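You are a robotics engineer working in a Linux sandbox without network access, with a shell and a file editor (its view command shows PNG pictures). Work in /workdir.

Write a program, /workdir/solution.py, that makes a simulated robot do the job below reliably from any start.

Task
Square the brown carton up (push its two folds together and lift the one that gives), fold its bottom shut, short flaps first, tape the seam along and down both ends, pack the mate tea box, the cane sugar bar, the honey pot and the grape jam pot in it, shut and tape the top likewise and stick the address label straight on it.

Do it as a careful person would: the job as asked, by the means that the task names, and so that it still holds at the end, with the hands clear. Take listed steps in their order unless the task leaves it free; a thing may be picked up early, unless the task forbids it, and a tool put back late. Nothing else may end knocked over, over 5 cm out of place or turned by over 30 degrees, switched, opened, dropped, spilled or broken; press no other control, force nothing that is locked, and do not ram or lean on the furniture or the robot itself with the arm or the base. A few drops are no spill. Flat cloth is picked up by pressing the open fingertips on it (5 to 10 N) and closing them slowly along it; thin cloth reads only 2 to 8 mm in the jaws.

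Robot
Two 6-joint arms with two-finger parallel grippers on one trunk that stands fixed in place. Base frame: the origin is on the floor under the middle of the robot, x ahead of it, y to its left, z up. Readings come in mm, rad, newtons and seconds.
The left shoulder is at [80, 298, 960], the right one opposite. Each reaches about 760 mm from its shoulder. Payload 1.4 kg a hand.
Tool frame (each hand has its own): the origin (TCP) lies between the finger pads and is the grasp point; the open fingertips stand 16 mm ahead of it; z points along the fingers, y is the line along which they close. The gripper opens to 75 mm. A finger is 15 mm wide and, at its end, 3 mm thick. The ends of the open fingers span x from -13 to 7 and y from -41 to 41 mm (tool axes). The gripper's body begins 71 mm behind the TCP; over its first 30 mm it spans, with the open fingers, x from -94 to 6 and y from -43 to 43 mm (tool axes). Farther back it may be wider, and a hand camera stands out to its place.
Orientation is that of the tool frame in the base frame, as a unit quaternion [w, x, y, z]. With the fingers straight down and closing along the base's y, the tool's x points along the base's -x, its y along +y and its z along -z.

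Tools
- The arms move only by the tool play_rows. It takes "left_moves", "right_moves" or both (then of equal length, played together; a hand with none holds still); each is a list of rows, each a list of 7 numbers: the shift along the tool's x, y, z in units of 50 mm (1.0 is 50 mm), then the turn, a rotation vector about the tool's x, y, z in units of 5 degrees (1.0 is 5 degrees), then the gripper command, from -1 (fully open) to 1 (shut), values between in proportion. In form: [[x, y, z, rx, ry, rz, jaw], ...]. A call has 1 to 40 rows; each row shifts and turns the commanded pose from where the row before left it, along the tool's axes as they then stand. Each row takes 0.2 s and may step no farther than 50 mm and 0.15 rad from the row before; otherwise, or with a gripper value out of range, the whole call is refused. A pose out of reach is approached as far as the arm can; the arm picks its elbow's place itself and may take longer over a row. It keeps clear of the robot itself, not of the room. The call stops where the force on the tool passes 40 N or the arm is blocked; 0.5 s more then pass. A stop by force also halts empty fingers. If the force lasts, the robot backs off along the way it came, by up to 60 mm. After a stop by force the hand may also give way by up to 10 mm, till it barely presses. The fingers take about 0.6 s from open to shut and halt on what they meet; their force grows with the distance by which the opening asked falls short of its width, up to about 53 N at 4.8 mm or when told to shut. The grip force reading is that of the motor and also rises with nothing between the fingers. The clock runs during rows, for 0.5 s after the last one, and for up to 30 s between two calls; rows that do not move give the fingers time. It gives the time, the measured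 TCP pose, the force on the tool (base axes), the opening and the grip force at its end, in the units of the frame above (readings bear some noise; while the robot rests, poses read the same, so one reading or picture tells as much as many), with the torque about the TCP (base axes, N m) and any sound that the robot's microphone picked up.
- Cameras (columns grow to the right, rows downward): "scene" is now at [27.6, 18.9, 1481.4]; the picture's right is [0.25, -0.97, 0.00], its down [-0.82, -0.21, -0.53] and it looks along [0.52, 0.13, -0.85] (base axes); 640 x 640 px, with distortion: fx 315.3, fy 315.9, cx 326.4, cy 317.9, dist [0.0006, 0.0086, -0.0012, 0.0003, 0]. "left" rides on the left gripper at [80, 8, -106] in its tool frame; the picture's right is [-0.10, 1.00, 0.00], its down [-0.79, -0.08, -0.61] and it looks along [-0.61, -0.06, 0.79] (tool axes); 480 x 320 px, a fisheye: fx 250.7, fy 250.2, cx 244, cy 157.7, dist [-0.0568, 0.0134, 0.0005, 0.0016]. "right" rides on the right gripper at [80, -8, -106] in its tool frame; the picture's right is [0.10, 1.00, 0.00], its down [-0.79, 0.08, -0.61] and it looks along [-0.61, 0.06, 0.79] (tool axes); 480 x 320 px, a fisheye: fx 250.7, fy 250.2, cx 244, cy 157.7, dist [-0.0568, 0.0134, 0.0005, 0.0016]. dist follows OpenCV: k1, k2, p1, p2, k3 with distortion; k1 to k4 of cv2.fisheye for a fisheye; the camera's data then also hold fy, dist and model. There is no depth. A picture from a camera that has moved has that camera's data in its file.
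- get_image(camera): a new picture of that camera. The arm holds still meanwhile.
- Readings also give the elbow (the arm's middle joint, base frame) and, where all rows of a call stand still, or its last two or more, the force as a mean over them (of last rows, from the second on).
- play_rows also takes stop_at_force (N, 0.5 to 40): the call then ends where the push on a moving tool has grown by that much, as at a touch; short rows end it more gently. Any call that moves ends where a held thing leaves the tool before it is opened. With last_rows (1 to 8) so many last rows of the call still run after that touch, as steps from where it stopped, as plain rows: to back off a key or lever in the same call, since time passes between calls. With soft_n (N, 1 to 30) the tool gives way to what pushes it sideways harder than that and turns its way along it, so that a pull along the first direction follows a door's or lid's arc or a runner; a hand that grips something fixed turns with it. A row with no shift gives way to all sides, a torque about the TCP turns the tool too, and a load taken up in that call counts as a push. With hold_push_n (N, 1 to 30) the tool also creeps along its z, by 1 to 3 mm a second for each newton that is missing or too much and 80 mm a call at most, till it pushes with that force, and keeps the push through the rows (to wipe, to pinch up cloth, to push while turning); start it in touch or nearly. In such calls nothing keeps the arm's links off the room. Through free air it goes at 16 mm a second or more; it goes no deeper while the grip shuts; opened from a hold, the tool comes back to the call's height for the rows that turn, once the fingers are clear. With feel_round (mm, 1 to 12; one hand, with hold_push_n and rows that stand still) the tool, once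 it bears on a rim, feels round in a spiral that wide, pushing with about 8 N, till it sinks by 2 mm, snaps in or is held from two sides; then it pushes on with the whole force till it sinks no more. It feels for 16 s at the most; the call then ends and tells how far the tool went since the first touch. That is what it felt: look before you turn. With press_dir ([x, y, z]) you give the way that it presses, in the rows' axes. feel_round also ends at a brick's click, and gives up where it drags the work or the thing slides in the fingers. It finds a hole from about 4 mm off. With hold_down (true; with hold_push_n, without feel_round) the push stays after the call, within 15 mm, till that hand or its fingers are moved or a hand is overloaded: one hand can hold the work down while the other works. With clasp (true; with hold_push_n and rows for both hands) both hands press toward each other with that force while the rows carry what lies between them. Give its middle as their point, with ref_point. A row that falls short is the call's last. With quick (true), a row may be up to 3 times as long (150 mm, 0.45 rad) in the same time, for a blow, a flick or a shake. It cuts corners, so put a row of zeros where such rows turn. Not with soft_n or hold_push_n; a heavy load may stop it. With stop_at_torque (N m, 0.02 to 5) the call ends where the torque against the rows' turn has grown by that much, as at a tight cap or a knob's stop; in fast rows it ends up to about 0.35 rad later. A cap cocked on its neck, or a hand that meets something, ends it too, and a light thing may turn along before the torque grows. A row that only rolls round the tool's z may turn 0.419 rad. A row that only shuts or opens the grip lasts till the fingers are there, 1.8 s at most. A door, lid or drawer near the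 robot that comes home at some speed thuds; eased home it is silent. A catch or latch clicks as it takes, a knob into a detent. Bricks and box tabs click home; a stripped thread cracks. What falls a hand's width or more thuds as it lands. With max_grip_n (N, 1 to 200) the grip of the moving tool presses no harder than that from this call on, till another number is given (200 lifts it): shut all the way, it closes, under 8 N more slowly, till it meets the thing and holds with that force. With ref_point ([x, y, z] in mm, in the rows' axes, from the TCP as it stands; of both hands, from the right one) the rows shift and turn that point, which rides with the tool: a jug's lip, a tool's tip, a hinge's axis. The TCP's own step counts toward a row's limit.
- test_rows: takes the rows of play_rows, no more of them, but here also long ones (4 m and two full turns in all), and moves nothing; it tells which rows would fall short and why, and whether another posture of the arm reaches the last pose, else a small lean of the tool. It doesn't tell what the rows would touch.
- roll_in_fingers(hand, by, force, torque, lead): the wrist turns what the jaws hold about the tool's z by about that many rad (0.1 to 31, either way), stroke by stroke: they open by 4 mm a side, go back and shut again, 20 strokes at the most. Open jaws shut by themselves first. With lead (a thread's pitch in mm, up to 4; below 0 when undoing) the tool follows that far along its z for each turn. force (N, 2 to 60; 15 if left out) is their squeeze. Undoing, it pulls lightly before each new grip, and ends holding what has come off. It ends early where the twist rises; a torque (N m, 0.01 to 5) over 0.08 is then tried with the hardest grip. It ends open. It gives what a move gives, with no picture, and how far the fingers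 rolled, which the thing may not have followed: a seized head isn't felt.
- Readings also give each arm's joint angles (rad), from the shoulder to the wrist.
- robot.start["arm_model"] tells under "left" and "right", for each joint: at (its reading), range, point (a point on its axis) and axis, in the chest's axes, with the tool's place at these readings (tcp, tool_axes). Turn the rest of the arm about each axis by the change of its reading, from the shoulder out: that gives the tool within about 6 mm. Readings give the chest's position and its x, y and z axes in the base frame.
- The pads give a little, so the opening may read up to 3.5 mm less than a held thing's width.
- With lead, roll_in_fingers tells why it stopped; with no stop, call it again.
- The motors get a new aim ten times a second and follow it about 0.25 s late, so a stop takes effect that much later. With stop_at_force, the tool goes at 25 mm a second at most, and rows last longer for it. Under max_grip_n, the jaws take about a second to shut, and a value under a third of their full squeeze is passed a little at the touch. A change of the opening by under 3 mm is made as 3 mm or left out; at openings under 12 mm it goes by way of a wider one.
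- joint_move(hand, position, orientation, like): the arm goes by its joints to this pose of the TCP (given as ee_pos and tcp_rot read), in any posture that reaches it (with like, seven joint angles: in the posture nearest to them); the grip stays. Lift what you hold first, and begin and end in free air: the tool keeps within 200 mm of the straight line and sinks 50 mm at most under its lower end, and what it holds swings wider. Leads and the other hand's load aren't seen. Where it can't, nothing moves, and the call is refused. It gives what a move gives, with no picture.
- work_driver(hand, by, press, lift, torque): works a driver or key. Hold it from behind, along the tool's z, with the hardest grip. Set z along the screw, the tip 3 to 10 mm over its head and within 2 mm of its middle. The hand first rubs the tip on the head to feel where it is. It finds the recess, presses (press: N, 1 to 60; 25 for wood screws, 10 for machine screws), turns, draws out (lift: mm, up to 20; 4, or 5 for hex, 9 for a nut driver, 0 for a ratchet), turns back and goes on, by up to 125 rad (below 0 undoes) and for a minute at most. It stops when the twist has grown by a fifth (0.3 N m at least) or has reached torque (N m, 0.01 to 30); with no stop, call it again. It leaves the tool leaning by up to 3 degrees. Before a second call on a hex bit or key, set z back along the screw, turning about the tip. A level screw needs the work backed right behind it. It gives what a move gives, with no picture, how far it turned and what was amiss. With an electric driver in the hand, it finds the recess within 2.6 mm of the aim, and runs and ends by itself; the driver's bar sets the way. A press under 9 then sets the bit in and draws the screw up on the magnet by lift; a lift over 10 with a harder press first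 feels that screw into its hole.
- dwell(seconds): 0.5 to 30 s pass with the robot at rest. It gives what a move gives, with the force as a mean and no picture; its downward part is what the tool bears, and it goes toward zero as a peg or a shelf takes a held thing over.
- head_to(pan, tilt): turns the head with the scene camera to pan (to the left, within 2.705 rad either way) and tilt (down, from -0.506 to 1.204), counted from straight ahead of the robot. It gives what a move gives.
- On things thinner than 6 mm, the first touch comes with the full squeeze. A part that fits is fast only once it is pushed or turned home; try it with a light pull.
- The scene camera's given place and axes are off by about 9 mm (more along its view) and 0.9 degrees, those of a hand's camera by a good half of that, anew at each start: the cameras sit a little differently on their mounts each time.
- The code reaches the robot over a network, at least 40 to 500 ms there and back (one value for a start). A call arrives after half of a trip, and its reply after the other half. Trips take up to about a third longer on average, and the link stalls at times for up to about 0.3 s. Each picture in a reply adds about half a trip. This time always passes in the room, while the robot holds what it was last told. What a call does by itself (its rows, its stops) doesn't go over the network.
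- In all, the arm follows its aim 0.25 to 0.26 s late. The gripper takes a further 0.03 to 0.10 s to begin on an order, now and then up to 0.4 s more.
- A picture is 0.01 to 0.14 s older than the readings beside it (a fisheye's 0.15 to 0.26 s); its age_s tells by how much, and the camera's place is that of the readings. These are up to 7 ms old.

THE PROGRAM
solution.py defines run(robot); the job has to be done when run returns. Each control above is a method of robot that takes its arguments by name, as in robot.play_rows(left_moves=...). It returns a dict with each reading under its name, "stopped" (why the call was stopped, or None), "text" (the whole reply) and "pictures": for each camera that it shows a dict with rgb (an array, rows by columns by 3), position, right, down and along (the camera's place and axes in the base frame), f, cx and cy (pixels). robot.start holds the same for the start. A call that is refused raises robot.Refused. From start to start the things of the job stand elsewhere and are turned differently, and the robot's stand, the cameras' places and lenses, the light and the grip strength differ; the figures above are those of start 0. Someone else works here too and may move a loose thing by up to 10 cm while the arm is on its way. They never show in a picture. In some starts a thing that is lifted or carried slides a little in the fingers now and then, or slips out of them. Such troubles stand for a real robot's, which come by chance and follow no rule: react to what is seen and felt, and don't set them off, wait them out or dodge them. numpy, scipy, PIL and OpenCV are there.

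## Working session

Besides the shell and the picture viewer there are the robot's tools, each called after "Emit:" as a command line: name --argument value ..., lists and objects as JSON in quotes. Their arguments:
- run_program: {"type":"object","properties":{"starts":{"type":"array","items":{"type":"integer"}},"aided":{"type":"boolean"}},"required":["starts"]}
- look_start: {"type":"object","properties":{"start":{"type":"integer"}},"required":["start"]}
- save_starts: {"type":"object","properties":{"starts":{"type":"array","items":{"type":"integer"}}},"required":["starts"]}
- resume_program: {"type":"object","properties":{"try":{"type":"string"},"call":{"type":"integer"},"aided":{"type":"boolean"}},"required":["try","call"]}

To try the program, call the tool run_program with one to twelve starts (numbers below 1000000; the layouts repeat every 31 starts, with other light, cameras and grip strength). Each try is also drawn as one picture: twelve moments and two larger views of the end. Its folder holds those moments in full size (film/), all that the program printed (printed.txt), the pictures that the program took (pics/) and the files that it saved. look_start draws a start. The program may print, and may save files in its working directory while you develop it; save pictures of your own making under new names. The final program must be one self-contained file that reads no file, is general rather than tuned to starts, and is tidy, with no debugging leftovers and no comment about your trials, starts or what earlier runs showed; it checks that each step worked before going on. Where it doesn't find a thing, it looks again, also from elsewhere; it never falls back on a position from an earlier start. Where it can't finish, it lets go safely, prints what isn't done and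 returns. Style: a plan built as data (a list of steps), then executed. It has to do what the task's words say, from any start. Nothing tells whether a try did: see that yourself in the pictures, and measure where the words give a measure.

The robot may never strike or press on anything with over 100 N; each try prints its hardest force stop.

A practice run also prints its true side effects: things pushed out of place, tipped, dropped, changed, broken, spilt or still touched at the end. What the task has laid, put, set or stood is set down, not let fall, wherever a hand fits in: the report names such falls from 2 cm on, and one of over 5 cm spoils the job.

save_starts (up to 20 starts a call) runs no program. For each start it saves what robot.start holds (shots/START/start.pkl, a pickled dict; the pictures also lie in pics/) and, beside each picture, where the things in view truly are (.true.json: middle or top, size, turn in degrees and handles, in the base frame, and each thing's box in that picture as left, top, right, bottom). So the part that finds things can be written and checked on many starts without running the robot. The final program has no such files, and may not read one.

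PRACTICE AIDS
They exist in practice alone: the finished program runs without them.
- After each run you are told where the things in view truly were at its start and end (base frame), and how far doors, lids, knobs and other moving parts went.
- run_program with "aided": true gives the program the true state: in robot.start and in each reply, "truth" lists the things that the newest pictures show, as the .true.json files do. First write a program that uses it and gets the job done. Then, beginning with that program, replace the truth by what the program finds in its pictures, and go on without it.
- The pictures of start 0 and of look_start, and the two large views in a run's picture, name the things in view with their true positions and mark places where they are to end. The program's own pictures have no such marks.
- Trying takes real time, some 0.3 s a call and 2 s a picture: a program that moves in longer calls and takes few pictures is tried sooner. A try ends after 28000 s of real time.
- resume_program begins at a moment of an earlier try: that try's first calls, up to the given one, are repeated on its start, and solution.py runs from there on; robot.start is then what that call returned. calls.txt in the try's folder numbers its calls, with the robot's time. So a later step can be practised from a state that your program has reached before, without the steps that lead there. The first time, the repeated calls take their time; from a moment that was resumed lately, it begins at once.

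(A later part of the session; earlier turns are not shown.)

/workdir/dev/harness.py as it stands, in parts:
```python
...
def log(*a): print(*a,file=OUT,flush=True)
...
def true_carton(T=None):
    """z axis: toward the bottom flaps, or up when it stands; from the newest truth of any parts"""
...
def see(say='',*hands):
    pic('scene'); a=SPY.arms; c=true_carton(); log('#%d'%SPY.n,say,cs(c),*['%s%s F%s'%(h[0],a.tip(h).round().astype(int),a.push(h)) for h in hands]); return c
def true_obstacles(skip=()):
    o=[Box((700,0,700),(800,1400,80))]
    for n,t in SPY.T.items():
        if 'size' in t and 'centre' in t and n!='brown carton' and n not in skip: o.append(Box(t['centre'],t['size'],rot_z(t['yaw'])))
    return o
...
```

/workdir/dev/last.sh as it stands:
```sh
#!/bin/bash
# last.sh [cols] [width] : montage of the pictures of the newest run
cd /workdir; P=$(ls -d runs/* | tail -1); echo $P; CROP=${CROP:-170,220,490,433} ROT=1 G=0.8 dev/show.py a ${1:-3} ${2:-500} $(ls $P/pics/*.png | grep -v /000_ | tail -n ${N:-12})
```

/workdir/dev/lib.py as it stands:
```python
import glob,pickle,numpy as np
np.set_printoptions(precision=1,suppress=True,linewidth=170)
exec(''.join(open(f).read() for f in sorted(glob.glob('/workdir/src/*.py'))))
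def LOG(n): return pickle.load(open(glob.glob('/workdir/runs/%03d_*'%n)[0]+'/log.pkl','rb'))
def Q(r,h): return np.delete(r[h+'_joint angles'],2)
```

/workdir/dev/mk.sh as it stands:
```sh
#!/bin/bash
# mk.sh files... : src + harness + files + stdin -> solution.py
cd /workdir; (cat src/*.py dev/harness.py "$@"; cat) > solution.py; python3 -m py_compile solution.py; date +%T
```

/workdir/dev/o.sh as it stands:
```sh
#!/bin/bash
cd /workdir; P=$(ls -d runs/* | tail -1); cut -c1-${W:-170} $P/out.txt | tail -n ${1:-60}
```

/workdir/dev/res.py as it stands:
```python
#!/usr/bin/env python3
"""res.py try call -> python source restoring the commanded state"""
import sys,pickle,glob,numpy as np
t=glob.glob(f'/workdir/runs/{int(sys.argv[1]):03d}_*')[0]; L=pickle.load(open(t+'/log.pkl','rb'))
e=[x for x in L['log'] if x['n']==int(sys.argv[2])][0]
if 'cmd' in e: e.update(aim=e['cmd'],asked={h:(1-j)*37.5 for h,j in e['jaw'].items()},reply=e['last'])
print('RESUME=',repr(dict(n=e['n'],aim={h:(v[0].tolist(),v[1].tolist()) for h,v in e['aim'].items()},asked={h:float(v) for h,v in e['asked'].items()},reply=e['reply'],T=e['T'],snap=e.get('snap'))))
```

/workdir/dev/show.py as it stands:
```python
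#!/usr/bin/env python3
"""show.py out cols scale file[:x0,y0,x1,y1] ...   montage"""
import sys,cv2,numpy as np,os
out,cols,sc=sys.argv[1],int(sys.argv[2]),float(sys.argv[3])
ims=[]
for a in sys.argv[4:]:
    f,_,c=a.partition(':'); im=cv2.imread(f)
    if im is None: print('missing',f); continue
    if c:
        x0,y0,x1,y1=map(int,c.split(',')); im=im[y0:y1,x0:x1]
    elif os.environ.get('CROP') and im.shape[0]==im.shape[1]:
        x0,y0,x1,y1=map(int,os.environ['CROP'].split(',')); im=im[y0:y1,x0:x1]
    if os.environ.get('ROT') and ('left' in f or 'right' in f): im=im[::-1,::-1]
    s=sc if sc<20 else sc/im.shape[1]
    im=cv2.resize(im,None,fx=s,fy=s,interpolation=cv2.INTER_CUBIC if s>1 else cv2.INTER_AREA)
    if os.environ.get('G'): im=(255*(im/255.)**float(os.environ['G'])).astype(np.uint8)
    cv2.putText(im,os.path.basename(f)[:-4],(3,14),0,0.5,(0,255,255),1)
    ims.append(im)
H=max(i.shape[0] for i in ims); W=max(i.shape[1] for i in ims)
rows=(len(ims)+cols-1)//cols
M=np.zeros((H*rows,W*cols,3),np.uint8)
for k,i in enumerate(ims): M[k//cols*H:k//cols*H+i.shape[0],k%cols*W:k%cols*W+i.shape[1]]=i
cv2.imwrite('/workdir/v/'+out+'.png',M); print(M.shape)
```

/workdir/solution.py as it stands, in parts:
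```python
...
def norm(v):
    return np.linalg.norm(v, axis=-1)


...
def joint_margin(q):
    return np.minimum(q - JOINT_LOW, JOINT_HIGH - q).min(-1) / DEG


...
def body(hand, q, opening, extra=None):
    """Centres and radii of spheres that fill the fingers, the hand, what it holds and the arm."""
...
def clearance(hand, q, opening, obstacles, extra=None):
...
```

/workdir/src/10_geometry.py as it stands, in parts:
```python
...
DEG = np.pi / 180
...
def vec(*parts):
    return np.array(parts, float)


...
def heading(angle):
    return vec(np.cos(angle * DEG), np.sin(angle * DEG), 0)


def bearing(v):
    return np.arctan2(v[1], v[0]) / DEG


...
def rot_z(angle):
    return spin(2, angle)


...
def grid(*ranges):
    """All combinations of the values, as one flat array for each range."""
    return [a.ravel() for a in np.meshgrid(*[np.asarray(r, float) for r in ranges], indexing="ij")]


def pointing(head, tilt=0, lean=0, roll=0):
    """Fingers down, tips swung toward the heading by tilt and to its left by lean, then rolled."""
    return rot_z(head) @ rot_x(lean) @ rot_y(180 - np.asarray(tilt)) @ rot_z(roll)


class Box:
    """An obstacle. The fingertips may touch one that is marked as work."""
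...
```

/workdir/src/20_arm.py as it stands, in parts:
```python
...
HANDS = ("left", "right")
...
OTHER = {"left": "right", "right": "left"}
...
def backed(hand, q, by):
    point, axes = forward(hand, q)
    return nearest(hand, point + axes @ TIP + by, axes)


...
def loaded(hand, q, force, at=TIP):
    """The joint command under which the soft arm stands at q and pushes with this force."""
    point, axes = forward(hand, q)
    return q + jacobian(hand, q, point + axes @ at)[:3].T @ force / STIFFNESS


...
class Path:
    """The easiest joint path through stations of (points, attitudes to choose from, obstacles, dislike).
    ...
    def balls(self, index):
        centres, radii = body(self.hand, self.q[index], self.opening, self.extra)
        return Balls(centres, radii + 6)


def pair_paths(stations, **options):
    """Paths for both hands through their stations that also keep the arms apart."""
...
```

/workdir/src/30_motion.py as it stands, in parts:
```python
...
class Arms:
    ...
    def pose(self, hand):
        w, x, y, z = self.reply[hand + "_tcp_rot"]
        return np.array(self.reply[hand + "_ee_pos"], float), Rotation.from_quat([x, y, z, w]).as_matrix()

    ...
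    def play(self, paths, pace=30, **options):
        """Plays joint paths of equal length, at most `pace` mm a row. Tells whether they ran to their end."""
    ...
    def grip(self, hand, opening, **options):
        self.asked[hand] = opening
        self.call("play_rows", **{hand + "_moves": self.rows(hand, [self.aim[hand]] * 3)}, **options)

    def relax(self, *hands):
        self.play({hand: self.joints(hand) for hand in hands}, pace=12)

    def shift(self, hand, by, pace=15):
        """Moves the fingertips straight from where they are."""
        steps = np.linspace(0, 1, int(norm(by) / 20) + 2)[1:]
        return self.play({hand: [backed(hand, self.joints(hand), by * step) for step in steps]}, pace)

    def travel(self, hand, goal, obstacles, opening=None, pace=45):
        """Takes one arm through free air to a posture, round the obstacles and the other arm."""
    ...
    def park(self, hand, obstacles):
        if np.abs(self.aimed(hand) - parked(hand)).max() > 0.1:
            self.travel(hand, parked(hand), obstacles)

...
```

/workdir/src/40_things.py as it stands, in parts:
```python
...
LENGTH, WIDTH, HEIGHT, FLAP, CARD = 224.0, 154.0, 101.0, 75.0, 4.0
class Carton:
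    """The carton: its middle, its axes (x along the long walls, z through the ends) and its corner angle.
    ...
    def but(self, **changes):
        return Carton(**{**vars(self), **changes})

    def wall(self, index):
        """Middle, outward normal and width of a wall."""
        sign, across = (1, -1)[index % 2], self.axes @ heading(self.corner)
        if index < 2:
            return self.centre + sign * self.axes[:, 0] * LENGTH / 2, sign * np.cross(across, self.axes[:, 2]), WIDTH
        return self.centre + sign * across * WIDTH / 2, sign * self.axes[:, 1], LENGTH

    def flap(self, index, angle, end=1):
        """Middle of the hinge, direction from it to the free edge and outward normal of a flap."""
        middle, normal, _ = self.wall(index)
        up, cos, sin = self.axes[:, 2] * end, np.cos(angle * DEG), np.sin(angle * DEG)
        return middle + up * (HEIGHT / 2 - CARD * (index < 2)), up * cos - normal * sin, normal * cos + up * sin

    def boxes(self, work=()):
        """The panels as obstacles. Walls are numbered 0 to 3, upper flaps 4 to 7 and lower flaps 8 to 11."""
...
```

```bash
cd /workdir; cat > dev/t1.py <<'E'
exec(open('/workdir/dev/lib.py').read())
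import time
TABLE=[Box((700,0,700),(800,1400,80))]
def bridge(c,hand,k,o,angles):
    """k: long flap to fold"""
    side=-c.wall(k)[1]; e,ya,tl=grid((1,-1),(-8,0,8),(50,)); hd=bearing(c.axes[:,0])+(e<0)*180+ya
    A=pointing(hd,tl); pt=c.centre+Z*(HEIGHT/2-14)+side*22+heading_(hd)*58
    return [(pt,A,o,abs(ya)/8*.3) for _ in angles]
def heading_(a): return np.stack([np.cos(a*DEG),np.sin(a*DEG),0*a],-1)
def pinch(c,k,o,angles):
    t,l,r,s=grid(range(-60,61,15),(0,),(0,180),(-80,-40,0,40,80)); st=[]
    for ang in angles:
        hinge,d,n=c.flap(k,ang); e=np.cross(n,d); F=np.column_stack([e,n,d])
        st.append((hinge+d*52+e*s[:,None],F@pointing(0,t,l,r),o,abs(t)/200+abs(s)/300))
    return st
for z in (866,795):
  for yaw in (-90,-70,-50,-30):
    print('z',z,'yaw',yaw)
    for x in (400,450,500):
        row=[]
        for y in (-120,-60,0,60,120):
            c=Carton((x,y,z),rot_z(yaw)); best=[]
            for A in HANDS:
                for k in (2,3):
                    an=(0,14,28,42)
                    P=pair_paths({A:bridge(c,A,k,TABLE,an),OTHER[A]:pinch(c,k,TABLE,an)},opening=10,rigid=True,roomy=14)
                    best.append((max(p.strain for p in P.values()),A[0],k))
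            b=min(best); row.append('%5.1f%s%d'%b if b[0]<20 else '   --  ')
        print(x,' '.join(row))
E
time python3 dev/t1.py
```

```text
z 866 yaw -90
400   0.0r2   0.0r2   0.0l2   0.0l2   0.0l2
450   0.0r2   0.0r2   0.1l2   0.0l2   0.0l2
500    --     0.6r2   0.7r2   0.6l2    --  
z 866 yaw -70
400   0.0r2   0.0r2   0.0r2   0.0r2   0.0r3
450   0.0r2   0.0r2   0.0r2   0.0r2   0.1r2
500   0.1r3   0.0r2   0.1r2   0.4r2    --  
z 866 yaw -50
400   0.0r2   0.0r2   0.0r3   0.0r2   0.0r2
450   0.0r2   0.0r2   0.0r2   0.6r2    --  
500   0.0r2   0.0r2   0.2r2    --      --  
z 866 yaw -30
400   0.0r2   0.0r2   0.0r2   0.0r2   0.2r2
450   0.6r2   0.0r2   0.0r2   0.0r2    --  
500   1.7r2   0.0r2   0.0r2   0.2r2    --  
z 795 yaw -90
400   0.0r2   0.0l3   0.0l3   0.0l2   0.0l2
450   0.0r2   0.0r2   0.0l2   0.0l2   0.0l2
500   1.1r3   0.2l2   0.1l2   0.2r2   1.1l3
z 795 yaw -70
400   0.0r2   0.0r2   0.0r2   0.0r2   0.0r3
450   0.0r2   0.0r2   0.0r2   0.0r2   0.1r2
500   0.0r2   0.0r2   0.0r2   0.0r2    --  
z 795 yaw -50
400   0.0r2   0.0r2   0.0r2   0.0r2   0.0r2
450   0.0r2   0.0r2   0.0r2   0.0r2    --  
500   0.0r2   0.0r2   0.3r2    --      --  
z 795 yaw -30
400   0.0r2   0.0r2   0.0r2   0.0r2   1.3r2
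450   0.0r2   0.0r2   0.0r2   0.0r2   0.4r2
500   0.5r2   0.0r2   0.0r2   0.2r2    --  
real	0m13.786s
user	0m13.211s
sys	0m0.476s
```

```bash
cd /workdir; python3 - <<'E'
s=open('src/10_geometry.py').read()
s=s.replace("    return vec(np.cos(angle * DEG), np.sin(angle * DEG), 0)\n","    return rot_z(angle)[..., 0]\n")
open('src/10_geometry.py','w').write(s)
E
cat > dev/ex_long.py <<'E'
def with_flap(c,k,ang):
    up=list(c.upper); up[k]=ang; return c.but(upper=up)
def bridge_st(c,k,o,angles,off=22):
    side=-c.wall(k)[1]; e,ya=grid((1,-1),(-8,0,8)); hd=bearing(c.axes[:,0])+(e<0)*180+ya
    return [(c.centre+Z*(HEIGHT/2-14)+side*off+heading(hd)*58,pointing(hd,50),o,abs(ya)/8*.3) for _ in angles]
def turn_st(c,k,o,angles):
    t,r,s=grid(range(-60,61,15),(0,180),(-80,-40,0,40,80)); st=[]; c=c.but(upper=[90,90,*c.upper[2:]])
    for ang in angles:
        hinge,d,n=c.flap(k,ang); e=np.cross(n,d); F=np.column_stack([e,n,d])
        st.append((hinge+d*52+e*s[:,None],F@pointing(0,t,0,r),o+[b for i,b in enumerate(with_flap(c,k,ang).boxes()) if i!=4+k],abs(t)/200+abs(s)/300))
    return st,np.c_[t,r,s]
def long_plan(c,o,top=68):
    an=(0,14,28,42,55,top); O=[]
    for A in HANDS:
        for k in (2,3):
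            B=OTHER[A]; pa=Path(A,bridge_st(c,k,o,[0]),10); st,ch=turn_st(c,k,o,an)
            pb=Path(B,[(p,x,ob+[pa.balls(0)]*(i<4),d) for i,(p,x,ob,d) in enumerate(st)],20,rigid=True,roomy=14)
            O.append((pa.strain+pb.strain+pb.cost,k,pa,pb,an)); log(A,k,'%.1f %.1f'%(pa.strain,pb.strain),ch[pb.picks[0]])
    return min(O,key=lambda x:x[0])[1:]
def turn_flap(a,pb,idx,down=8):
    a.play({pb.hand:[loaded(pb.hand,pb.q[i],-Z*down) for i in idx]},8)
def let_go(a,pb,c,k,ang):
    h=pb.hand; a.relax(h); a.grip(h,30); a.shift(h,c.flap(k,ang-15)[1]*45)
E
dev/res.py 42 161 > dev/_r.py; dev/mk.sh dev/_r.py dev/ex_fold.py dev/ex_long.py <<'E'
def main(a):
    o=true_obstacles(); c=true_carton()
    k,pa,pb,an=long_plan(c,o); A,B=pa.hand,pb.hand; side=-c.wall(k)[1]
    a.park(A,o+c.boxes())
    a.travel(B,backed(B,pb.q[0],Z*50),o+c.boxes(),40); a.play({B:pb.q[0]},15); a.grip(B,0)
    a.travel(A,backed(A,pa.q[0],Z*70-side*22),o+c.boxes(),10); a.play({A:[backed(A,pa.q[0],Z*30-side*22),backed(A,pa.q[0],-side*22),pa.q[0]]},10); see('bridge',*HANDS)
    turn_flap(a,pb,[0,1,2]); see('28',*HANDS); turn_flap(a,pb,[3]); see('42',*HANDS)
    a.shift(A,Z*110); a.park(A,o+c.boxes()); see('out',B)
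    turn_flap(a,pb,[4,5]); see('68',B); let_go(a,pb,c,k,68); c=see('free',B)
    k^=1; O=[]
    for h in HANDS:
        st,ch=turn_st(c,k,o,an); p=Path(h,st,20,rigid=True,roomy=14); O.append((p.strain+p.cost,p)); log(h,p.strain,ch[p.picks[0]])
    pb=min(O,key=lambda x:x[0])[1]; B=pb.hand; a.park(OTHER[B],o+c.boxes())
    a.travel(B,backed(B,pb.q[0],Z*50),o+c.boxes(),40); a.play({B:pb.q[0]},15); a.grip(B,0)
    turn_flap(a,pb,[0,1,2]); see('28',B); turn_flap(a,pb,[3,4,5]); see('68',B); let_go(a,pb,c,k,68); c=see('free',B)
E
dev/fake.py 5
```

```text
06:43:18
left 2 0.0 600.7 [-45.   0. -80.]
left 3 0.0 791.7 [ 45. 180.  80.]
right 2 0.0 24.6 [ 60.   0. -80.]
right 3 0.7 1.8 [-60. 180.  80.]
left 24.59306826965274 [ 60.   0. -80.]
right 520.8806342735984 [-45.   0. -80.]
```

Emit:
resume_program --try "042_start5" --call 161 --aided true

```text
start 5: the program ran to its end; ended at 562 s after 31 calls; force stops 0; side effects: none; picture: runs/043_start5/film.png
truly, at the start (base frame, mm): brown carton middle [423.0, -1.0, 742.0], turned -76.0 degrees; mate tea box middle [645.0, 262.0, 761.0], turned -159.0 degrees; brown carton inside top [380.0, -11.0, 818.0], turned -76.0 degrees; cane sugar bar middle [397.0, 318.0, 758.0], turned 39.0 degrees; honey pot middle [362.0, -393.0, 763.0], turned 47.0 degrees; grape jam pot middle [581.0, -316.0, 763.0], turned 133.0 degrees; address label middle [689.0, 104.0, 815.0], turned -81.0 degrees; red tape gun middle [504.0, -516.0, 769.0], turned 2.0 degrees; brown carton right bottom flap middle [385.0, -201.0, 744.0], turned to -0.0 degrees (shut 90.0, open 0.0); brown carton back bottom flap middle [373.0, -167.0, 751.0], turned to 0.0 degrees (shut 90.0, open 0.0); brown carton right wall middle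 [468.0, -180.0, 744.0], turned to 2.0 degrees (shut 90.0, open 0.0)
truly, at the end (base frame, mm): brown carton middle [444.0, -61.0, 863.0], turned -61.0 degrees; mate tea box middle [645.0, 262.0, 761.0], turned -159.0 degrees; brown carton inside top [510.0, -24.0, 909.0], turned -61.0 degrees; cane sugar bar middle [397.0, 318.0, 758.0], turned 39.0 degrees; honey pot middle [362.0, -393.0, 763.0], turned 47.0 degrees; grape jam pot middle [581.0, -316.0, 763.0], turned 133.0 degrees; address label middle [689.0, 104.0, 815.0], turned -81.0 degrees; brown carton left bottom flap middle [474.0, 40.0, 914.0], turned to 85.8 degrees (shut 90.0, open 0.0); brown carton front bottom flap middle [461.0, -51.0, 946.0], turned to 34.1 degrees (shut 90.0, open 0.0); brown carton left wall middle [456.0, 74.0, 865.0], turned to 89.5 degrees (shut 90.0, open 0.0); brown carton back bottom flap middle [562.0, 4.0, 951.0], turned to 26.6 degrees (shut 90.0, open 0.0); brown carton back wall middle [578.0, 13.0, 866.0], turned to 90.5 degrees (shut 90.0, open 0.0); brown carton right bottom flap middle [546.0, -89.0, 915.0], turned to 84.6 degrees (shut 90.0, open 0.0); brown carton left top flap middle [457.0, 75.0, 780.0], turned to -0.9 degrees (shut 90.0, open 0.0); brown carton front top flap middle [434.0, -66.0, 776.0], turned to -19.7 degrees (shut 90.0, open 0.0); brown carton right wall middle [566.0, -121.0, 865.0], turned to 89.5 degrees (shut 90.0, open 0.0)
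truly, parts that move: brown carton right bottom flap turns from 90 (shut) to 0 (open) degrees: -0 at the start, -0 to 131.2 on the way, 84.6 at the end; brown carton back bottom flap turns from 90 (shut) to 0 (open) degrees: 0 at the start, -10.1 to 50.7 on the way, 26.6 at the end; brown carton right wall turns from 90 (shut) to 0 (open) degrees: 2 at the start, 2 to 91 on the way, 89.5 at the end; brown carton left bottom flap turns from 90 (shut) to 0 (open) degrees: 78.6 at the start, 78.6 to 131.4 on the way, 85.8 at the end; brown carton front bottom flap turns from 90 (shut) to 0 (open) degrees: 1.2 at the start, 1 to 65.1 on the way, 34.1 at the end; brown carton left wall turns from 90 (shut) to 0 (open) degrees: 91 at the start, 86.7 to 91 on the way, 89.5 at the end; brown carton back wall turns from 90 (shut) to 0 (open) degrees: 89 at the start, 89 to 93.3 on the way, 90.5 at the end; brown carton right top flap turns from 90 (shut) to 0 (open) degrees: -0 at the start, -0 to -0 on the way, -0 at the end
```

```bash
cd /workdir; dev/o.sh; CROP=150,170,510,470 dev/last.sh 4 400
```

```text
left 2 0.0 600.7 [-45.   0. -80.]
left 3 0.0 791.7 [ 45. 180.  80.]
right 2 0.0 24.6 [ 60.   0. -80.]
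right 3 0.7 1.8 [-60. 180.  80.]
#168 bridge C[446 -15 866] yaw -54 up [ 0  0 57] corner 88 U[ 80 104   0   2] L[0 0 1 1] l[337   9 971] F[ 1.4 -2.  -1.3] r[434  47 911] F[ 0.8  1.4 -2.1]
#170 28 C[449 -14 866] yaw -54 up [ 0  0 57] corner 88 U[ 80 104   0  28] L[0 0 1 1] l[358  25 961] F[-0.4 -0.3 -7.2] r[437  48 911] F[ 0.5  1.1 -1.9]
#172 42 C[450 -14 866] yaw -54 up [ 0  0 57] corner 87 U[ 83 104  -2  42] L[0 0 2 1] l[367  31 952] F[-0.5 -0.2 -7. ] r[438  48 911] F[ 0.4  1.  -1.8]
#175 out C[450 -14 866] yaw -54 up [ 0  0 57] corner 87 U[ 84 102  -2  43] L[0 0 2 0] l[367  31 952] F[-0.4 -0.2 -6.8]
#177 68 C[457 -12 868] yaw -53 up [ 1  1 57] corner 87 U[ 87  89 -10  65] L[0 0 2 0] l[383  37 938] F[-0.8 -0.2 -6.1]
#181 free C[476   0 866] yaw -62 up [ 0  0 57] corner 88 U[82 88 -1 35] L[0 0 2 0] l[410  57 968] F[0.2 0.2 0.4]
left 26.209990942946234 [ 60.   0. -80.]
right 557.4999825576942 [-60.   0. -80.]
#186 28 C[476  -4 867] yaw -62 up [ 0  0 57] corner 90 U[83 83 25 25] L[0 0 2 0] l[485  93 968] F[  4.8  -3.1 -10.8]
#188 68 C[507   0 882] yaw -61 up [-15  -5  55] corner 89 U[87 86 50 27] L[ 0 -4  1  0] l[473  79 970] F[-1.   0.9 -8.6]
#192 free C[511 -24 865] yaw -61 up [-1 -1 57] corner 90 U[85 86 27 34] L[  0  -1   1 -20] l[ 444   60 1009] F[-3.3  1.6  0.2]
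runs/043_start5
(999, 1600, 3)
```

View /workdir/v/a.png

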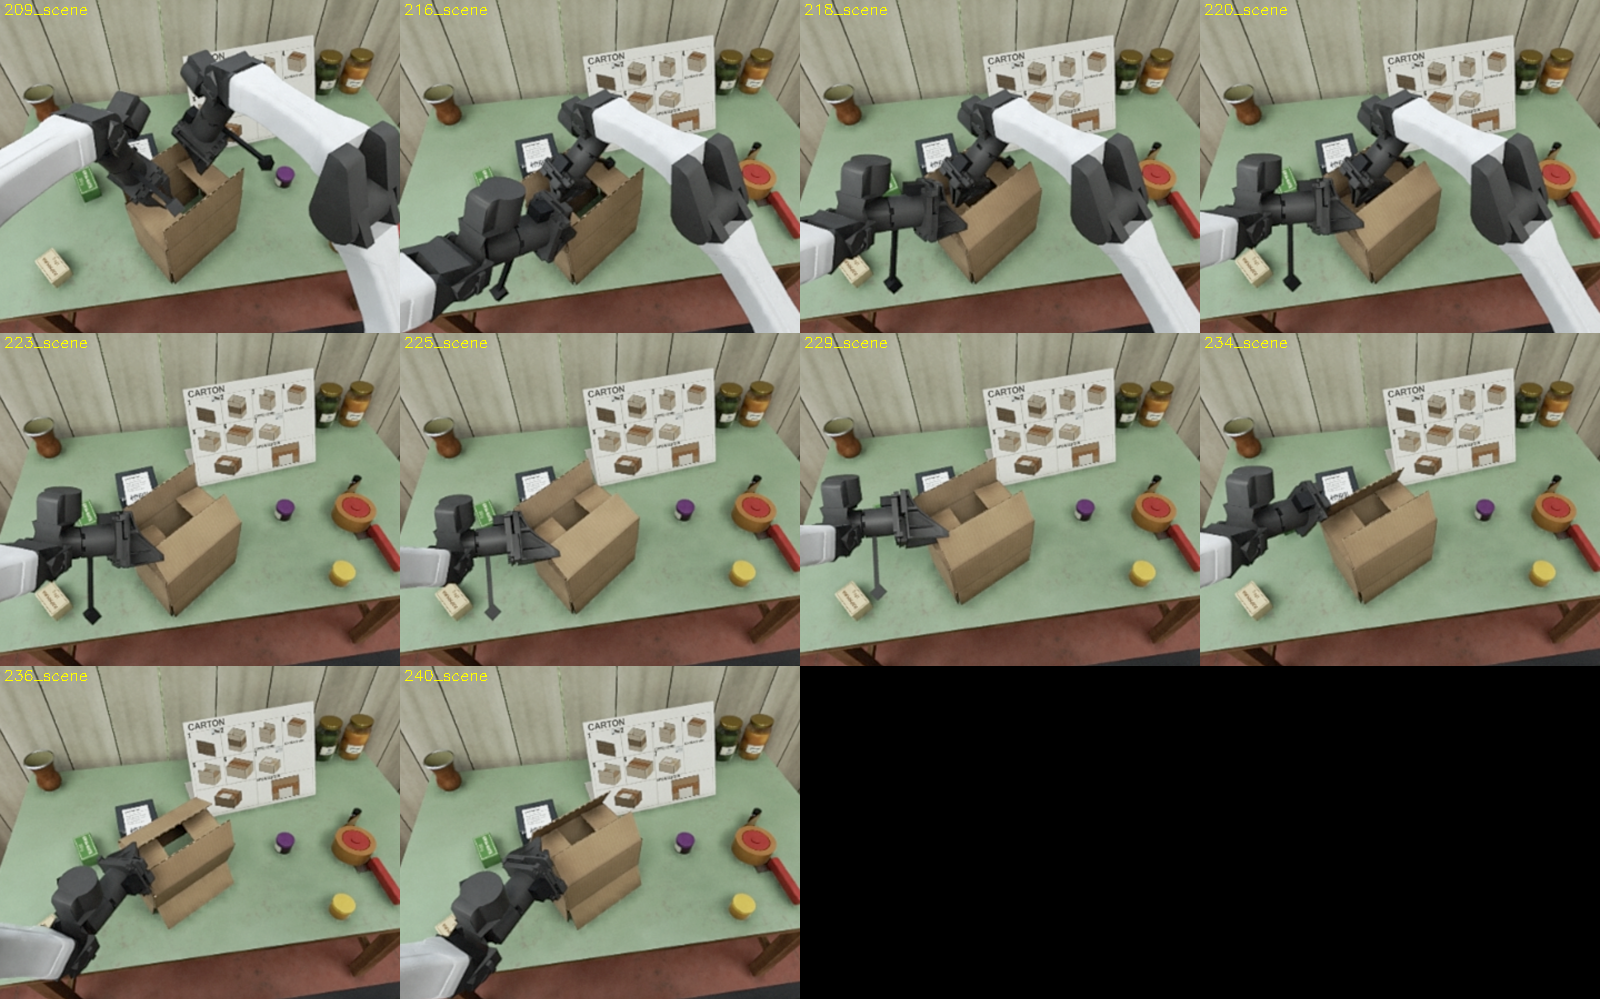

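```bash
cd /workdir; cat >> dev/ex_long.py <<'E'
def pad_st(c,k,angles,o,s=58,w=44,offs=(-50,0,50)):
    inward=-c.wall(k)[1]; tl,ln,ro,of=grid((-10,0,10,20,30,40),(-30,-15,0,15,30),(90,270),offs)
    A=pointing(bearing(inward),tl,ln,ro); y=A[:,:,1]*np.sign(A[:,:,1]@inward)[:,None]; e=np.cross(Z,inward)*of[:,None]; S=[]
    for ang,gap in angles:
        cc=with_flap(c,k,ang); hinge,d,n=cc.flap(k,ang)
        S.append((e+y*w/2+(hinge+d*s+n*(2+gap) if gap<40 else hinge+d*(s+gap)+n*14),A,o+[b for i,b in enumerate(cc.boxes()) if i!=4+k],(ln/20)**2*.2+((tl-20)/20)**2*.3+abs(of)/200))
    return S,np.c_[tl,ln,ro,of]
def pad_path(a,h,c,k,angles,o,f=3,**kw):
    S,ch=pad_st(c,k,angles,o+[a.balls(OTHER[h])],**kw); p=Path(h,S,44,rigid=True,roomy=12); log(h,k,'strain %.1f'%p.strain,ch[p.picks[0]])
    assert p.strain<20
    p.q=np.array([loaded(h,q,-c.flap(k,ang)[2]*f*(gap==0)) for q,(ang,gap) in zip(p.q,angles)]); return p
E
dev/res.py 43 175 > dev/_r.py; dev/mk.sh dev/_r.py dev/ex_fold.py dev/ex_long.py <<'E'
def main(a):
    o=true_obstacles(); c=true_carton(); c.upper[:2]=[90,90]
    p=pad_path(a,'right',c,3,[(43,30),(43,4),(55,0),(70,0),(85,0),(92,0)],o,3,s=52)
    a.travel('right',p.q[0],o+c.boxes(),44); a.play({'right':p.q[1]},10)
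    a.relax('left'); a.grip('left',24); a.shift('left',-a.pose('left')[1][:,2]*75); see('released',*HANDS)
    a.play({'right':p.q[2:]},10); a.play({'right':loaded('right',p.q[-1],-Z*7)}); c=see('L1',*HANDS); c.upper[:2]=[90,90]
    p=pad_path(a,'left',c,2,[(0,40),(0,8),(12,0),(25,0),(40,0),(55,0),(70,0),(85,0),(92,0)],o,3,s=55)
    a.travel('left',p.q[0],o+c.boxes(),44); a.play({'left':p.q[1:4]},10); see('25',*HANDS); a.play({'left':p.q[4:]},10); see('L2',*HANDS)
    for h in HANDS: a.relax(h); a.shift(h,Z*90); see('off',h)
    a.park('left',o+c.boxes()); a.park('right',o+c.boxes()); see()
E
dev/fake.py 5
```

```text
06:50:59
CRASH
right 3 strain 0.0 [20.  0. 90.  0.]
left 2 strain 26.4 [ 10.  30. 270. -50.]
Traceback (most recent call last):
  File "<string>", line 600, in dev_run
  File "<string>", line 687, in main
  File "<string>", line 679, in pad_path
AssertionError
```

```bash
cd /workdir; sed -i 's/o,3,s=52)/o,3,s=52,offs=(-60,))/; s/o,3,s=55)/o,3,s=55,offs=(-70,-35,0))/; s/(-30,-15,0,15,30),(90,270),offs/(-45,-30,-15,0,15,30,45),(90,270),offs/' solution.py;  sed -i 's/(-30,-15,0,15,30),(90,270),offs/(-45,-30,-15,0,15,30,45),(90,270),offs/' dev/ex_long.py; dev/fake.py 5
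```

```text
right 3 strain 2.2 [ 20.   0.  90. -60.]
left 2 strain 1.4 [ 20.  45. 270.   0.]
```

Emit:
resume_program --try "043_start5" --call 175 --aided true

```text
start 5: the program ran to its end; ended at 570 s after 23 calls; force stops 0; side effects: none; picture: runs/044_start5/film.png
truly, at the start (base frame, mm): brown carton middle [423.0, -1.0, 742.0], turned -76.0 degrees; mate tea box middle [645.0, 262.0, 761.0], turned -159.0 degrees; brown carton inside top [380.0, -11.0, 818.0], turned -76.0 degrees; cane sugar bar middle [397.0, 318.0, 758.0], turned 39.0 degrees; honey pot middle [362.0, -393.0, 763.0], turned 47.0 degrees; grape jam pot middle [581.0, -316.0, 763.0], turned 133.0 degrees; address label middle [689.0, 104.0, 815.0], turned -81.0 degrees; red tape gun middle [504.0, -516.0, 769.0], turned 2.0 degrees; brown carton right bottom flap middle [385.0, -201.0, 744.0], turned to -0.0 degrees (shut 90.0, open 0.0); brown carton back bottom flap middle [373.0, -167.0, 751.0], turned to 0.0 degrees (shut 90.0, open 0.0); brown carton right wall middle [468.0, -180.0, 744.0], turned to 2.0 degrees (shut 90.0, open 0.0)
truly, at the end (base frame, mm): brown carton middle [415.0, -35.0, 866.0], turned -51.0 degrees; mate tea box middle [645.0, 262.0, 761.0], turned -159.0 degrees; brown carton inside top [475.0, 14.0, 911.0], turned -51.0 degrees; cane sugar bar middle [397.0, 318.0, 758.0], turned 39.0 degrees; honey pot middle [362.0, -393.0, 763.0], turned 47.0 degrees; grape jam pot middle [581.0, -316.0, 763.0], turned 133.0 degrees; address label middle [689.0, 104.0, 815.0], turned -81.0 degrees; red tape gun middle [504.0, -516.0, 769.0], turned 2.0 degrees; brown carton left wall middle [405.0, 98.0, 866.0], turned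 to 88.3 degrees (shut 90.0, open 0.0); brown carton left bottom flap middle [428.0, 68.0, 916.0], turned to 85.7 degrees (shut 90.0, open 0.0)
truly, parts that move: brown carton right bottom flap turns from 90 (shut) to 0 (open) degrees: -0 at the start, -0 to 83.6 on the way, 79.1 at the end; brown carton back bottom flap turns from 90 (shut) to 0 (open) degrees: 0 at the start, -1.5 to 5.2 on the way, 1.5 at the end; brown carton right wall turns from 90 (shut) to 0 (open) degrees: 2 at the start, 2 to 88.3 on the way, 88.3 at the end; brown carton left bottom flap turns from 90 (shut) to 0 (open) degrees: 80.7 at the start, 78.6 to 104 on the way, 85.7 at the end; brown carton front bottom flap turns from 90 (shut) to 0 (open) degrees: 1 at the start, 1 to 42.9 on the way, 17.2 at the end; brown carton left wall turns from 90 (shut) to 0 (open) degrees: 87.5 at the start, 87.3 to 88.3 on the way, 88.3 at the end; brown carton back wall turns from 90 (shut) to 0 (open) degrees: 92.5 at the start, 91.7 to 92.7 on the way, 91.7 at the end; brown carton left top flap turns from 90 (shut) to 0 (open) degrees: -0 at the start, -0 to -0 on the way, -0 at the end
```

```bash
cd /workdir; dev/o.sh; N=7 CROP=150,170,510,470 dev/last.sh 4 400
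```

```text
right 3 strain 2.2 [ 20.   0.  90. -60.]
#181 released C[458  -7 866] yaw -57 up [ 0  0 57] corner 88 U[79 88 -1 25] L[0 0 2 0] l[349  96 981] F[-0.6  1.5  0.8] r[460 -76 967] F[ 0.6  0.4 -0.7]
#184 L1 C[479  16 867] yaw -49 up [ 0 -1 57] corner 88 U[79 87 -1 16] L[0 0 2 0] l[349  96 981] F[-0.4  1.3  0.7] r[476 -68 921] F[  0.7   1.  -10.1]
left 2 strain 0.5 [ 20.  45. 270.   0.]
#187 25 C[475  13 867] yaw -49 up [-1 -1 57] corner 88 U[79 86  5 17] L[0 0 1 3] l[511  46 976] F[-2.4 -3.3 -2.4] r[472 -71 921] F[  1.3   1.7 -10.9]
#189 L2 C[468   7 866] yaw -49 up [ 0  0 57] corner 88 U[79 86  5 18] L[ 0  0 -1 11] l[511  36 947] F[-0.9 -6.2 -7.3] r[466 -76 920] F[  2.2   2.7 -11.8]
#192 off C[474  12 870] yaw -49 up [-2 -2 57] corner 88 U[79 86  2 18] L[ 0  0 -1  1] l[ 517   39 1042] F[ 0.1 -0.4 -0.3]
#195 off C[476  12 866] yaw -51 up [ 0  0 57] corner 88 U[79 86  2 17] L[ 0  0 -1  1] r[ 474  -70 1014] F[ 0.1  0.1 -0.2]
#198  C[476  11 866] yaw -51 up [ 0  0 57] corner 88 U[79 86  2 17] L[ 0  0 -1  1]
runs/044_start5
(666, 1600, 3)
```

View /workdir/v/a.png

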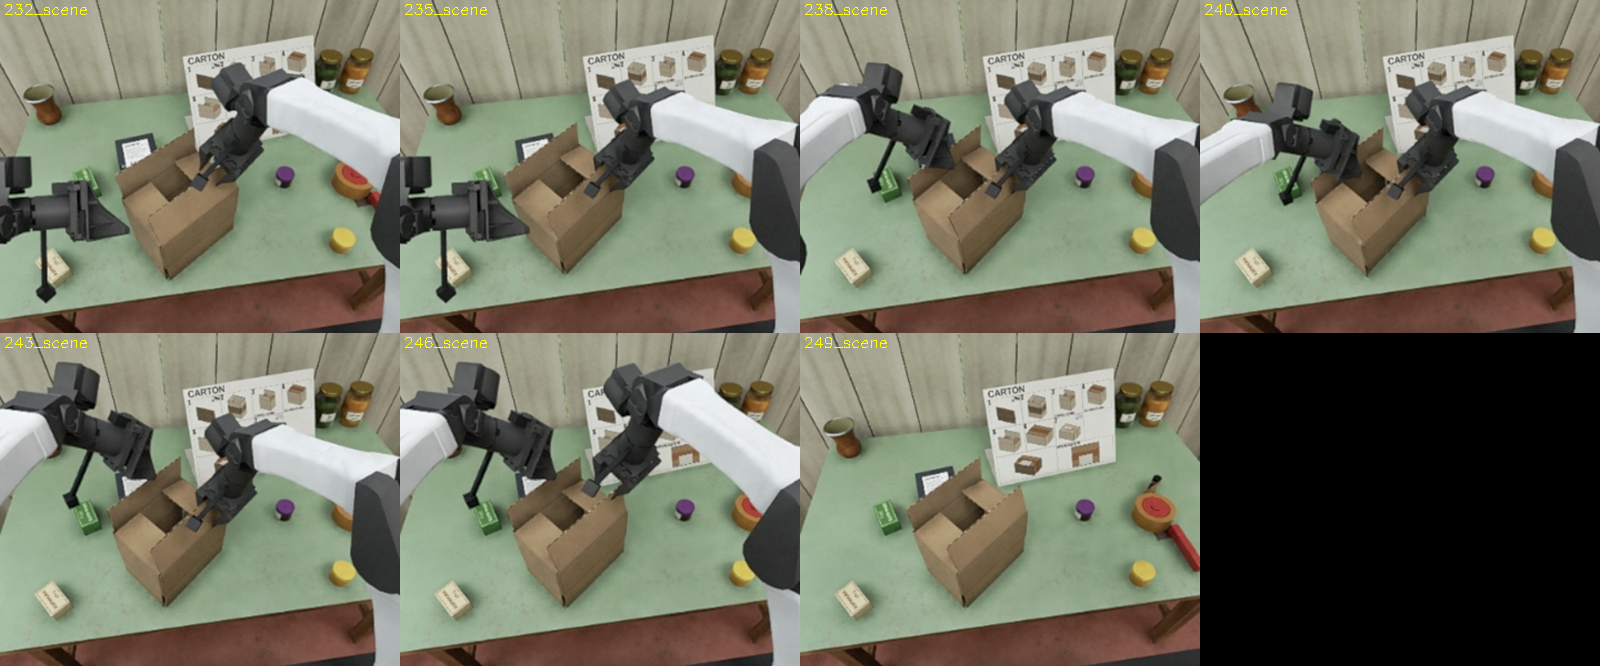

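```bash
cd /workdir; sed -i 's/pointing(hd,50),o,abs/pointing(hd,58),o,abs/; s/HEIGHT\/2-14)+side/HEIGHT\/2-12)+side/' dev/ex_long.py; dev/res.py 42 161 > dev/_r.py; dev/mk.sh dev/_r.py dev/ex_fold.py dev/ex_long.py <<'E'
def main(a):
    o=true_obstacles(); c=true_carton(); k=2; A,B='right','left'; side=-c.wall(k)[1]; an=(0,15,30,45,58,70)
    pa=Path(A,bridge_st(c,k,o,[0]),10); st,ch=turn_st(c,k,o,an[:4]); st+=turn_st(with_flap(c,3,90),k,o,an[4:])[0]
    pb=Path(B,[(p,x,ob+[pa.balls(0)]*(i<4),d) for i,(p,x,ob,d) in enumerate(st)],20,rigid=True,roomy=14); log(pa.strain,pb.strain,ch[pb.picks[0]])
    a.park(A,o+c.boxes())
    a.travel(B,backed(B,pb.q[0],Z*50),o+c.boxes(),40); a.play({B:pb.q[0]},15); a.grip(B,0)
    a.travel(A,backed(A,pa.q[0],Z*70-side*22),o+c.boxes(),10); a.play({A:[backed(A,pa.q[0],Z*30-side*22),backed(A,pa.q[0],-side*22),loaded(A,pa.q[0],-Z*2)]},10); see('bridge',*HANDS)
    turn_flap(a,pb,[0,1,2,3]); see('45',*HANDS)
    a.shift(A,Z*110); c=see('out',B); c.upper[:3]=[90,90,45]
    p=pad_path(a,A,c,3,[(0,40),(0,8),(12,0),(25,0),(40,0),(55,0),(70,0),(85,0),(92,0)],o,3,s=55,w=44)
    a.travel(A,p.q[0],o+c.boxes(),44); a.play({A:p.q[1:5]},10); see('40',*HANDS); a.play({A:p.q[5:]},10); see('L2',*HANDS)
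    turn_flap(a,pb,[4,5],4); see('70',*HANDS)
    a.relax(B); a.grip(B,24); a.shift(B,-a.pose(B)[1][:,2]*75); see('released',*HANDS)
    a.relax(A); a.shift(A,Z*90)
    a.park('left',o+c.boxes()); a.park('right',o+c.boxes()); see()
E
dev/fake.py 5
```

```text
06:57:01
0.0 43.35395728604825 [ 60.   0. -80.]
right 3 strain 0.4 [30.  0. 90.  0.]
```

```bash
cd /workdir; python3 - <<'E'
s=open('solution.py').read()
s=s.replace("    a.park(A,o+c.boxes())\n    a.travel(B,backed(B,pb.q[0],Z*50)","    log(pb.q/DEG,joint_margin(pb.q),[[round(float(clearance(B,q,20,[b])),0) for b in x[2][-11:]+[pa.balls(0)]] for q,x in zip(pb.q,st)])\n    a.park(A,o+c.boxes())\n    a.travel(B,backed(B,pb.q[0],Z*50)")
open('/tmp/s.py','w').write(s)
E
cp solution.py /tmp/keep.py; cp /tmp/s.py solution.py; dev/fake.py 5; cp /tmp/keep.py solution.py
```

```text
0.0 43.35395728604825 [ 60.   0. -80.]
[[-16.3   5.1 118.1   3.2 -32.5  21.6]
 [-23.   -0.5 126.8  -5.4 -20.2  28.9]
 [-30.1  -3.2 135.3 -16.3  -7.6  37.4]
 [-37.   -1.7 143.3 -30.9   4.3  47.5]
 [-42.    4.2 149.1 -47.6  13.   58. ]
 [-45.4  14.1 152.8 -66.5  18.9  69.1]] [55.5 48.2 39.7 31.7 25.9 21.4] [[195.0, 51.0, 46.0, 144.0, 128.0, 47.0, 113.0, 200.0, 144.0, 147.0, 200.0, -22.0], [193.0, 47.0, 46.0, 120.0, 125.0, 43.0, 84.0, 200.0, 140.0, 143.0, 190.0, -22.0], [190.0, 39.0, 45.0, 94.0, 121.0, 35.0, 48.0, 190.0, 132.0, 138.0, 176.0, -25.0], [166.0, 28.0, 45.0, 66.0, 117.0, 25.0, 8.0, 166.0, 122.0, 130.0, 151.0, -15.0], [125.0, 15.0, 45.0, 37.0, 114.0, 14.0, 14.0, 125.0, 111.0, 122.0, 125.0, -4.0], [86.0, -0.0, 45.0, 10.0, 86.0, 2.0, -0.0, 86.0, 86.0, 86.0, 86.0, -2.0]]
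right 3 strain 0.4 [30.  0. 90.  0.]
```

```bash
cd /workdir; python3 - <<'E'
s=open('solution.py').read()
s=s.replace("    a.park(A,o+c.boxes())\n    a.travel(B,backed(B,pb.q[0],Z*50)","    log(pa.q/DEG,pa.picks); x,r=body(B,pb.q[0],20); y=pa.balls(0); d=norm(x[:,None]-y.centres)-r[:,None]-y.radii; i,j=np.unravel_index(d.argmin(),d.shape); log(i,j,(x[i]-c.centre)@c.axes,(y.centres[j]-c.centre)@c.axes)\n    a.park(A,o+c.boxes())\n    a.travel(B,backed(B,pb.q[0],Z*50)")
open('/tmp/s.py','w').write(s)
E
cp solution.py /tmp/keep.py; cp /tmp/s.py solution.py; dev/fake.py 5; cp /tmp/keep.py solution.py
```

```text
0.0 43.35395728604825 [ 60.   0. -80.]
[[ 45.7  46.4  64.6  72.7 -57.9  94.4]] [2]
11 41 [-100.1   59.9  143.8] [-87.6  42.  159.9]
right 3 strain 0.4 [30.  0. 90.  0.]
```

```bash
cd /workdir; sed -i 's/def bridge_st(c,k,o,angles,off=22):/def bridge_st(c,k,o,angles,off=22,es=(-1,)):/; s/e,ya=grid((1,-1),(-8,0,8)); hd/e,ya=grid(es,(-8,0,8)); hd/' dev/ex_long.py solution.py; dev/fake.py 5
```

```text
0.0 2.7797568178466063 [ 30.   0. -80.]
right 3 strain 1.3 [ 30.  30. 270.   0.]
```

Emit:
resume_program --try "042_start5" --call 161 --aided true

```text
start 5: the program ran to its end; ended at 546 s after 25 calls; force stops 0; side effects: none; picture: runs/045_start5/film.png
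truly, at the start (base frame, mm): brown carton middle [423.0, -1.0, 742.0], turned -76.0 degrees; mate tea box middle [645.0, 262.0, 761.0], turned -159.0 degrees; brown carton inside top [380.0, -11.0, 818.0], turned -76.0 degrees; cane sugar bar middle [397.0, 318.0, 758.0], turned 39.0 degrees; honey pot middle [362.0, -393.0, 763.0], turned 47.0 degrees; grape jam pot middle [581.0, -316.0, 763.0], turned 133.0 degrees; address label middle [689.0, 104.0, 815.0], turned -81.0 degrees; red tape gun middle [504.0, -516.0, 769.0], turned 2.0 degrees; brown carton right bottom flap middle [385.0, -201.0, 744.0], turned to -0.0 degrees (shut 90.0, open 0.0); brown carton back bottom flap middle [373.0, -167.0, 751.0], turned to 0.0 degrees (shut 90.0, open 0.0); brown carton right wall middle [468.0, -180.0, 744.0], turned to 2.0 degrees (shut 90.0, open 0.0)
truly, at the end (base frame, mm): brown carton middle [347.0, -5.0, 865.0], turned -63.0 degrees; mate tea box middle [645.0, 262.0, 761.0], turned -159.0 degrees; brown carton inside top [416.0, 30.0, 911.0], turned -63.0 degrees; cane sugar bar middle [397.0, 318.0, 758.0], turned 39.0 degrees; honey pot middle [362.0, -393.0, 763.0], turned 47.0 degrees; grape jam pot middle [581.0, -316.0, 763.0], turned 133.0 degrees; address label middle [689.0, 104.0, 815.0], turned -81.0 degrees; brown carton left bottom flap middle [382.0, 97.0, 916.0], turned to 84.9 degrees (shut 90.0, open 0.0); brown carton back bottom flap middle [469.0, 60.0, 952.0], turned to 23.5 degrees (shut 90.0, open 0.0); brown carton front bottom flap middle [346.0, -5.0, 954.0], turned to -1.2 degrees (shut 90.0, open 0.0); brown carton left wall middle [365.0, 131.0, 866.0], turned to 90.8 degrees (shut 90.0, open 0.0); brown carton right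 bottom flap middle [448.0, -36.0, 919.0], turned to 81.1 degrees (shut 90.0, open 0.0); brown carton back wall middle [483.0, 67.0, 866.0], turned to 89.2 degrees (shut 90.0, open 0.0); brown carton right wall middle [466.0, -69.0, 866.0], turned to 90.8 degrees (shut 90.0, open 0.0); brown carton left top flap middle [365.0, 131.0, 781.0], turned to -0.0 degrees (shut 90.0, open 0.0); brown carton back top flap middle [483.0, 67.0, 778.0], turned to 1.3 degrees (shut 90.0, open 0.0)
truly, parts that move: brown carton right bottom flap turns from 90 (shut) to 0 (open) degrees: -0 at the start, -0 to 95.8 on the way, 81.1 at the end; brown carton back bottom flap turns from 90 (shut) to 0 (open) degrees: 0 at the start, -1.7 to 48.5 on the way, 23.5 at the end; brown carton right wall turns from 90 (shut) to 0 (open) degrees: 2 at the start, 2 to 92.4 on the way, 90.8 at the end; brown carton left bottom flap turns from 90 (shut) to 0 (open) degrees: 80.7 at the start, 78.6 to 111.5 on the way, 84.9 at the end; brown carton front bottom flap turns from 90 (shut) to 0 (open) degrees: 1 at the start, -11.5 to 7.9 on the way, -1.2 at the end; brown carton left wall turns from 90 (shut) to 0 (open) degrees: 87.5 at the start, 87.5 to 92.4 on the way, 90.8 at the end; brown carton back wall turns from 90 (shut) to 0 (open) degrees: 92.5 at the start, 87.5 to 92.5 on the way, 89.2 at the end; brown carton left top flap turns from 90 (shut) to 0 (open) degrees: -0 at the start, -0 to -0 on the way, -0 at the end
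CRASH
```

```bash
cd /workdir; dev/o.sh; N=8 CROP=150,170,510,470 dev/last.sh 4 400
```

```text
0.0 2.7797568178466063 [ 30.   0. -80.]
#168 bridge C[449 -17 866] yaw -53 up [ 0  0 57] corner 88 U[89 93 -2  1] L[0 0 1 1] l[466  92 967] F[-0.2  0.   0.7] r[421  32 921] F[-2.8 -0.9 -2.4]
#170 45 C[453 -19 866] yaw -53 up [ 0  0 57] corner 92 U[ 96 111  38  -1] L[ 0  0  1 -1] l[440  74 959] F[-1.7  1.  -3. ] r[419  10 897] F[-3.6  2.8  3. ]
#172 out C[454 -24 868] yaw -52 up [ 0  1 57] corner 91 U[84 88 42 -1] L[ 0  0  1 -1] l[436  68 957] F[ 0.5  0.8 -6.5]
right 3 strain 0.8 [40. 15. 90.  0.]
#175 40 C[462 -11 867] yaw -49 up [ 0  0 57] corner 91 U[85 88 44  8] L[ 0  0  1 -1] l[439  77 955] F[-0.9 -0.9 -7.1] r[426 -50 963] F[ 3.4  3.2 -1.7]
#177 L2 C[474   9 866] yaw -46 up [ 0  0 57] corner 91 U[85 88 46  5] L[  0   0   1 -10] l[444  93 953] F[-5.1 -3.1 -5.1] r[439 -37 950] F[  7.6  10.2 -11.3]
#178 STOP stopped in row 10 (right hand): the held thing left the tool; the commanded pose is now the measured one
#179 70 C[483  16 876] yaw -45 up [-6 -5 57] corner 91 U[86 88 48  2] L[  0   0   1 -19] l[443  93 969] F[0. 0. 0.] r[438 -35 944] F[  7.2   8.6 -10.4]
#183 released C[464  44 896] yaw -25 up [-12 -19  53] corner 91 U[84 86 32 -4] L[  0   0   1 -12] l[377  84 998] F[-2.3  0.5  0.8] r[436 -39 939] F[ 7.2  9.  -9.7]
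#186 STOP stopped in row 3 (right hand): the held thing left the tool; the commanded pose is now the measured one
Traceback (most recent call last):
  File "solution.py", line 600, in dev_run
    try: main(a)
         ~~~~^^^
  File "solution.py", line 695, in main
    a.park('left',o+c.boxes()); a.park('right',o+c.boxes()); see()
    ~~~~~~^^^^^^^^^^^^^^^^^^^^
  File "solution.py", line 417, in park
    self.travel(hand, parked(hand), obstacles)
    ~~~~~~~~~~~^^^^^^^^^^^^^^^^^^^^^^^^^^^^^^^
  File "solution.py", line 413, in travel
    raise Trouble(f"the {hand} arm was stopped on its way")
<run_path>.Trouble: the left arm was stopped on its way

runs/045_start5
(666, 1600, 3)
```

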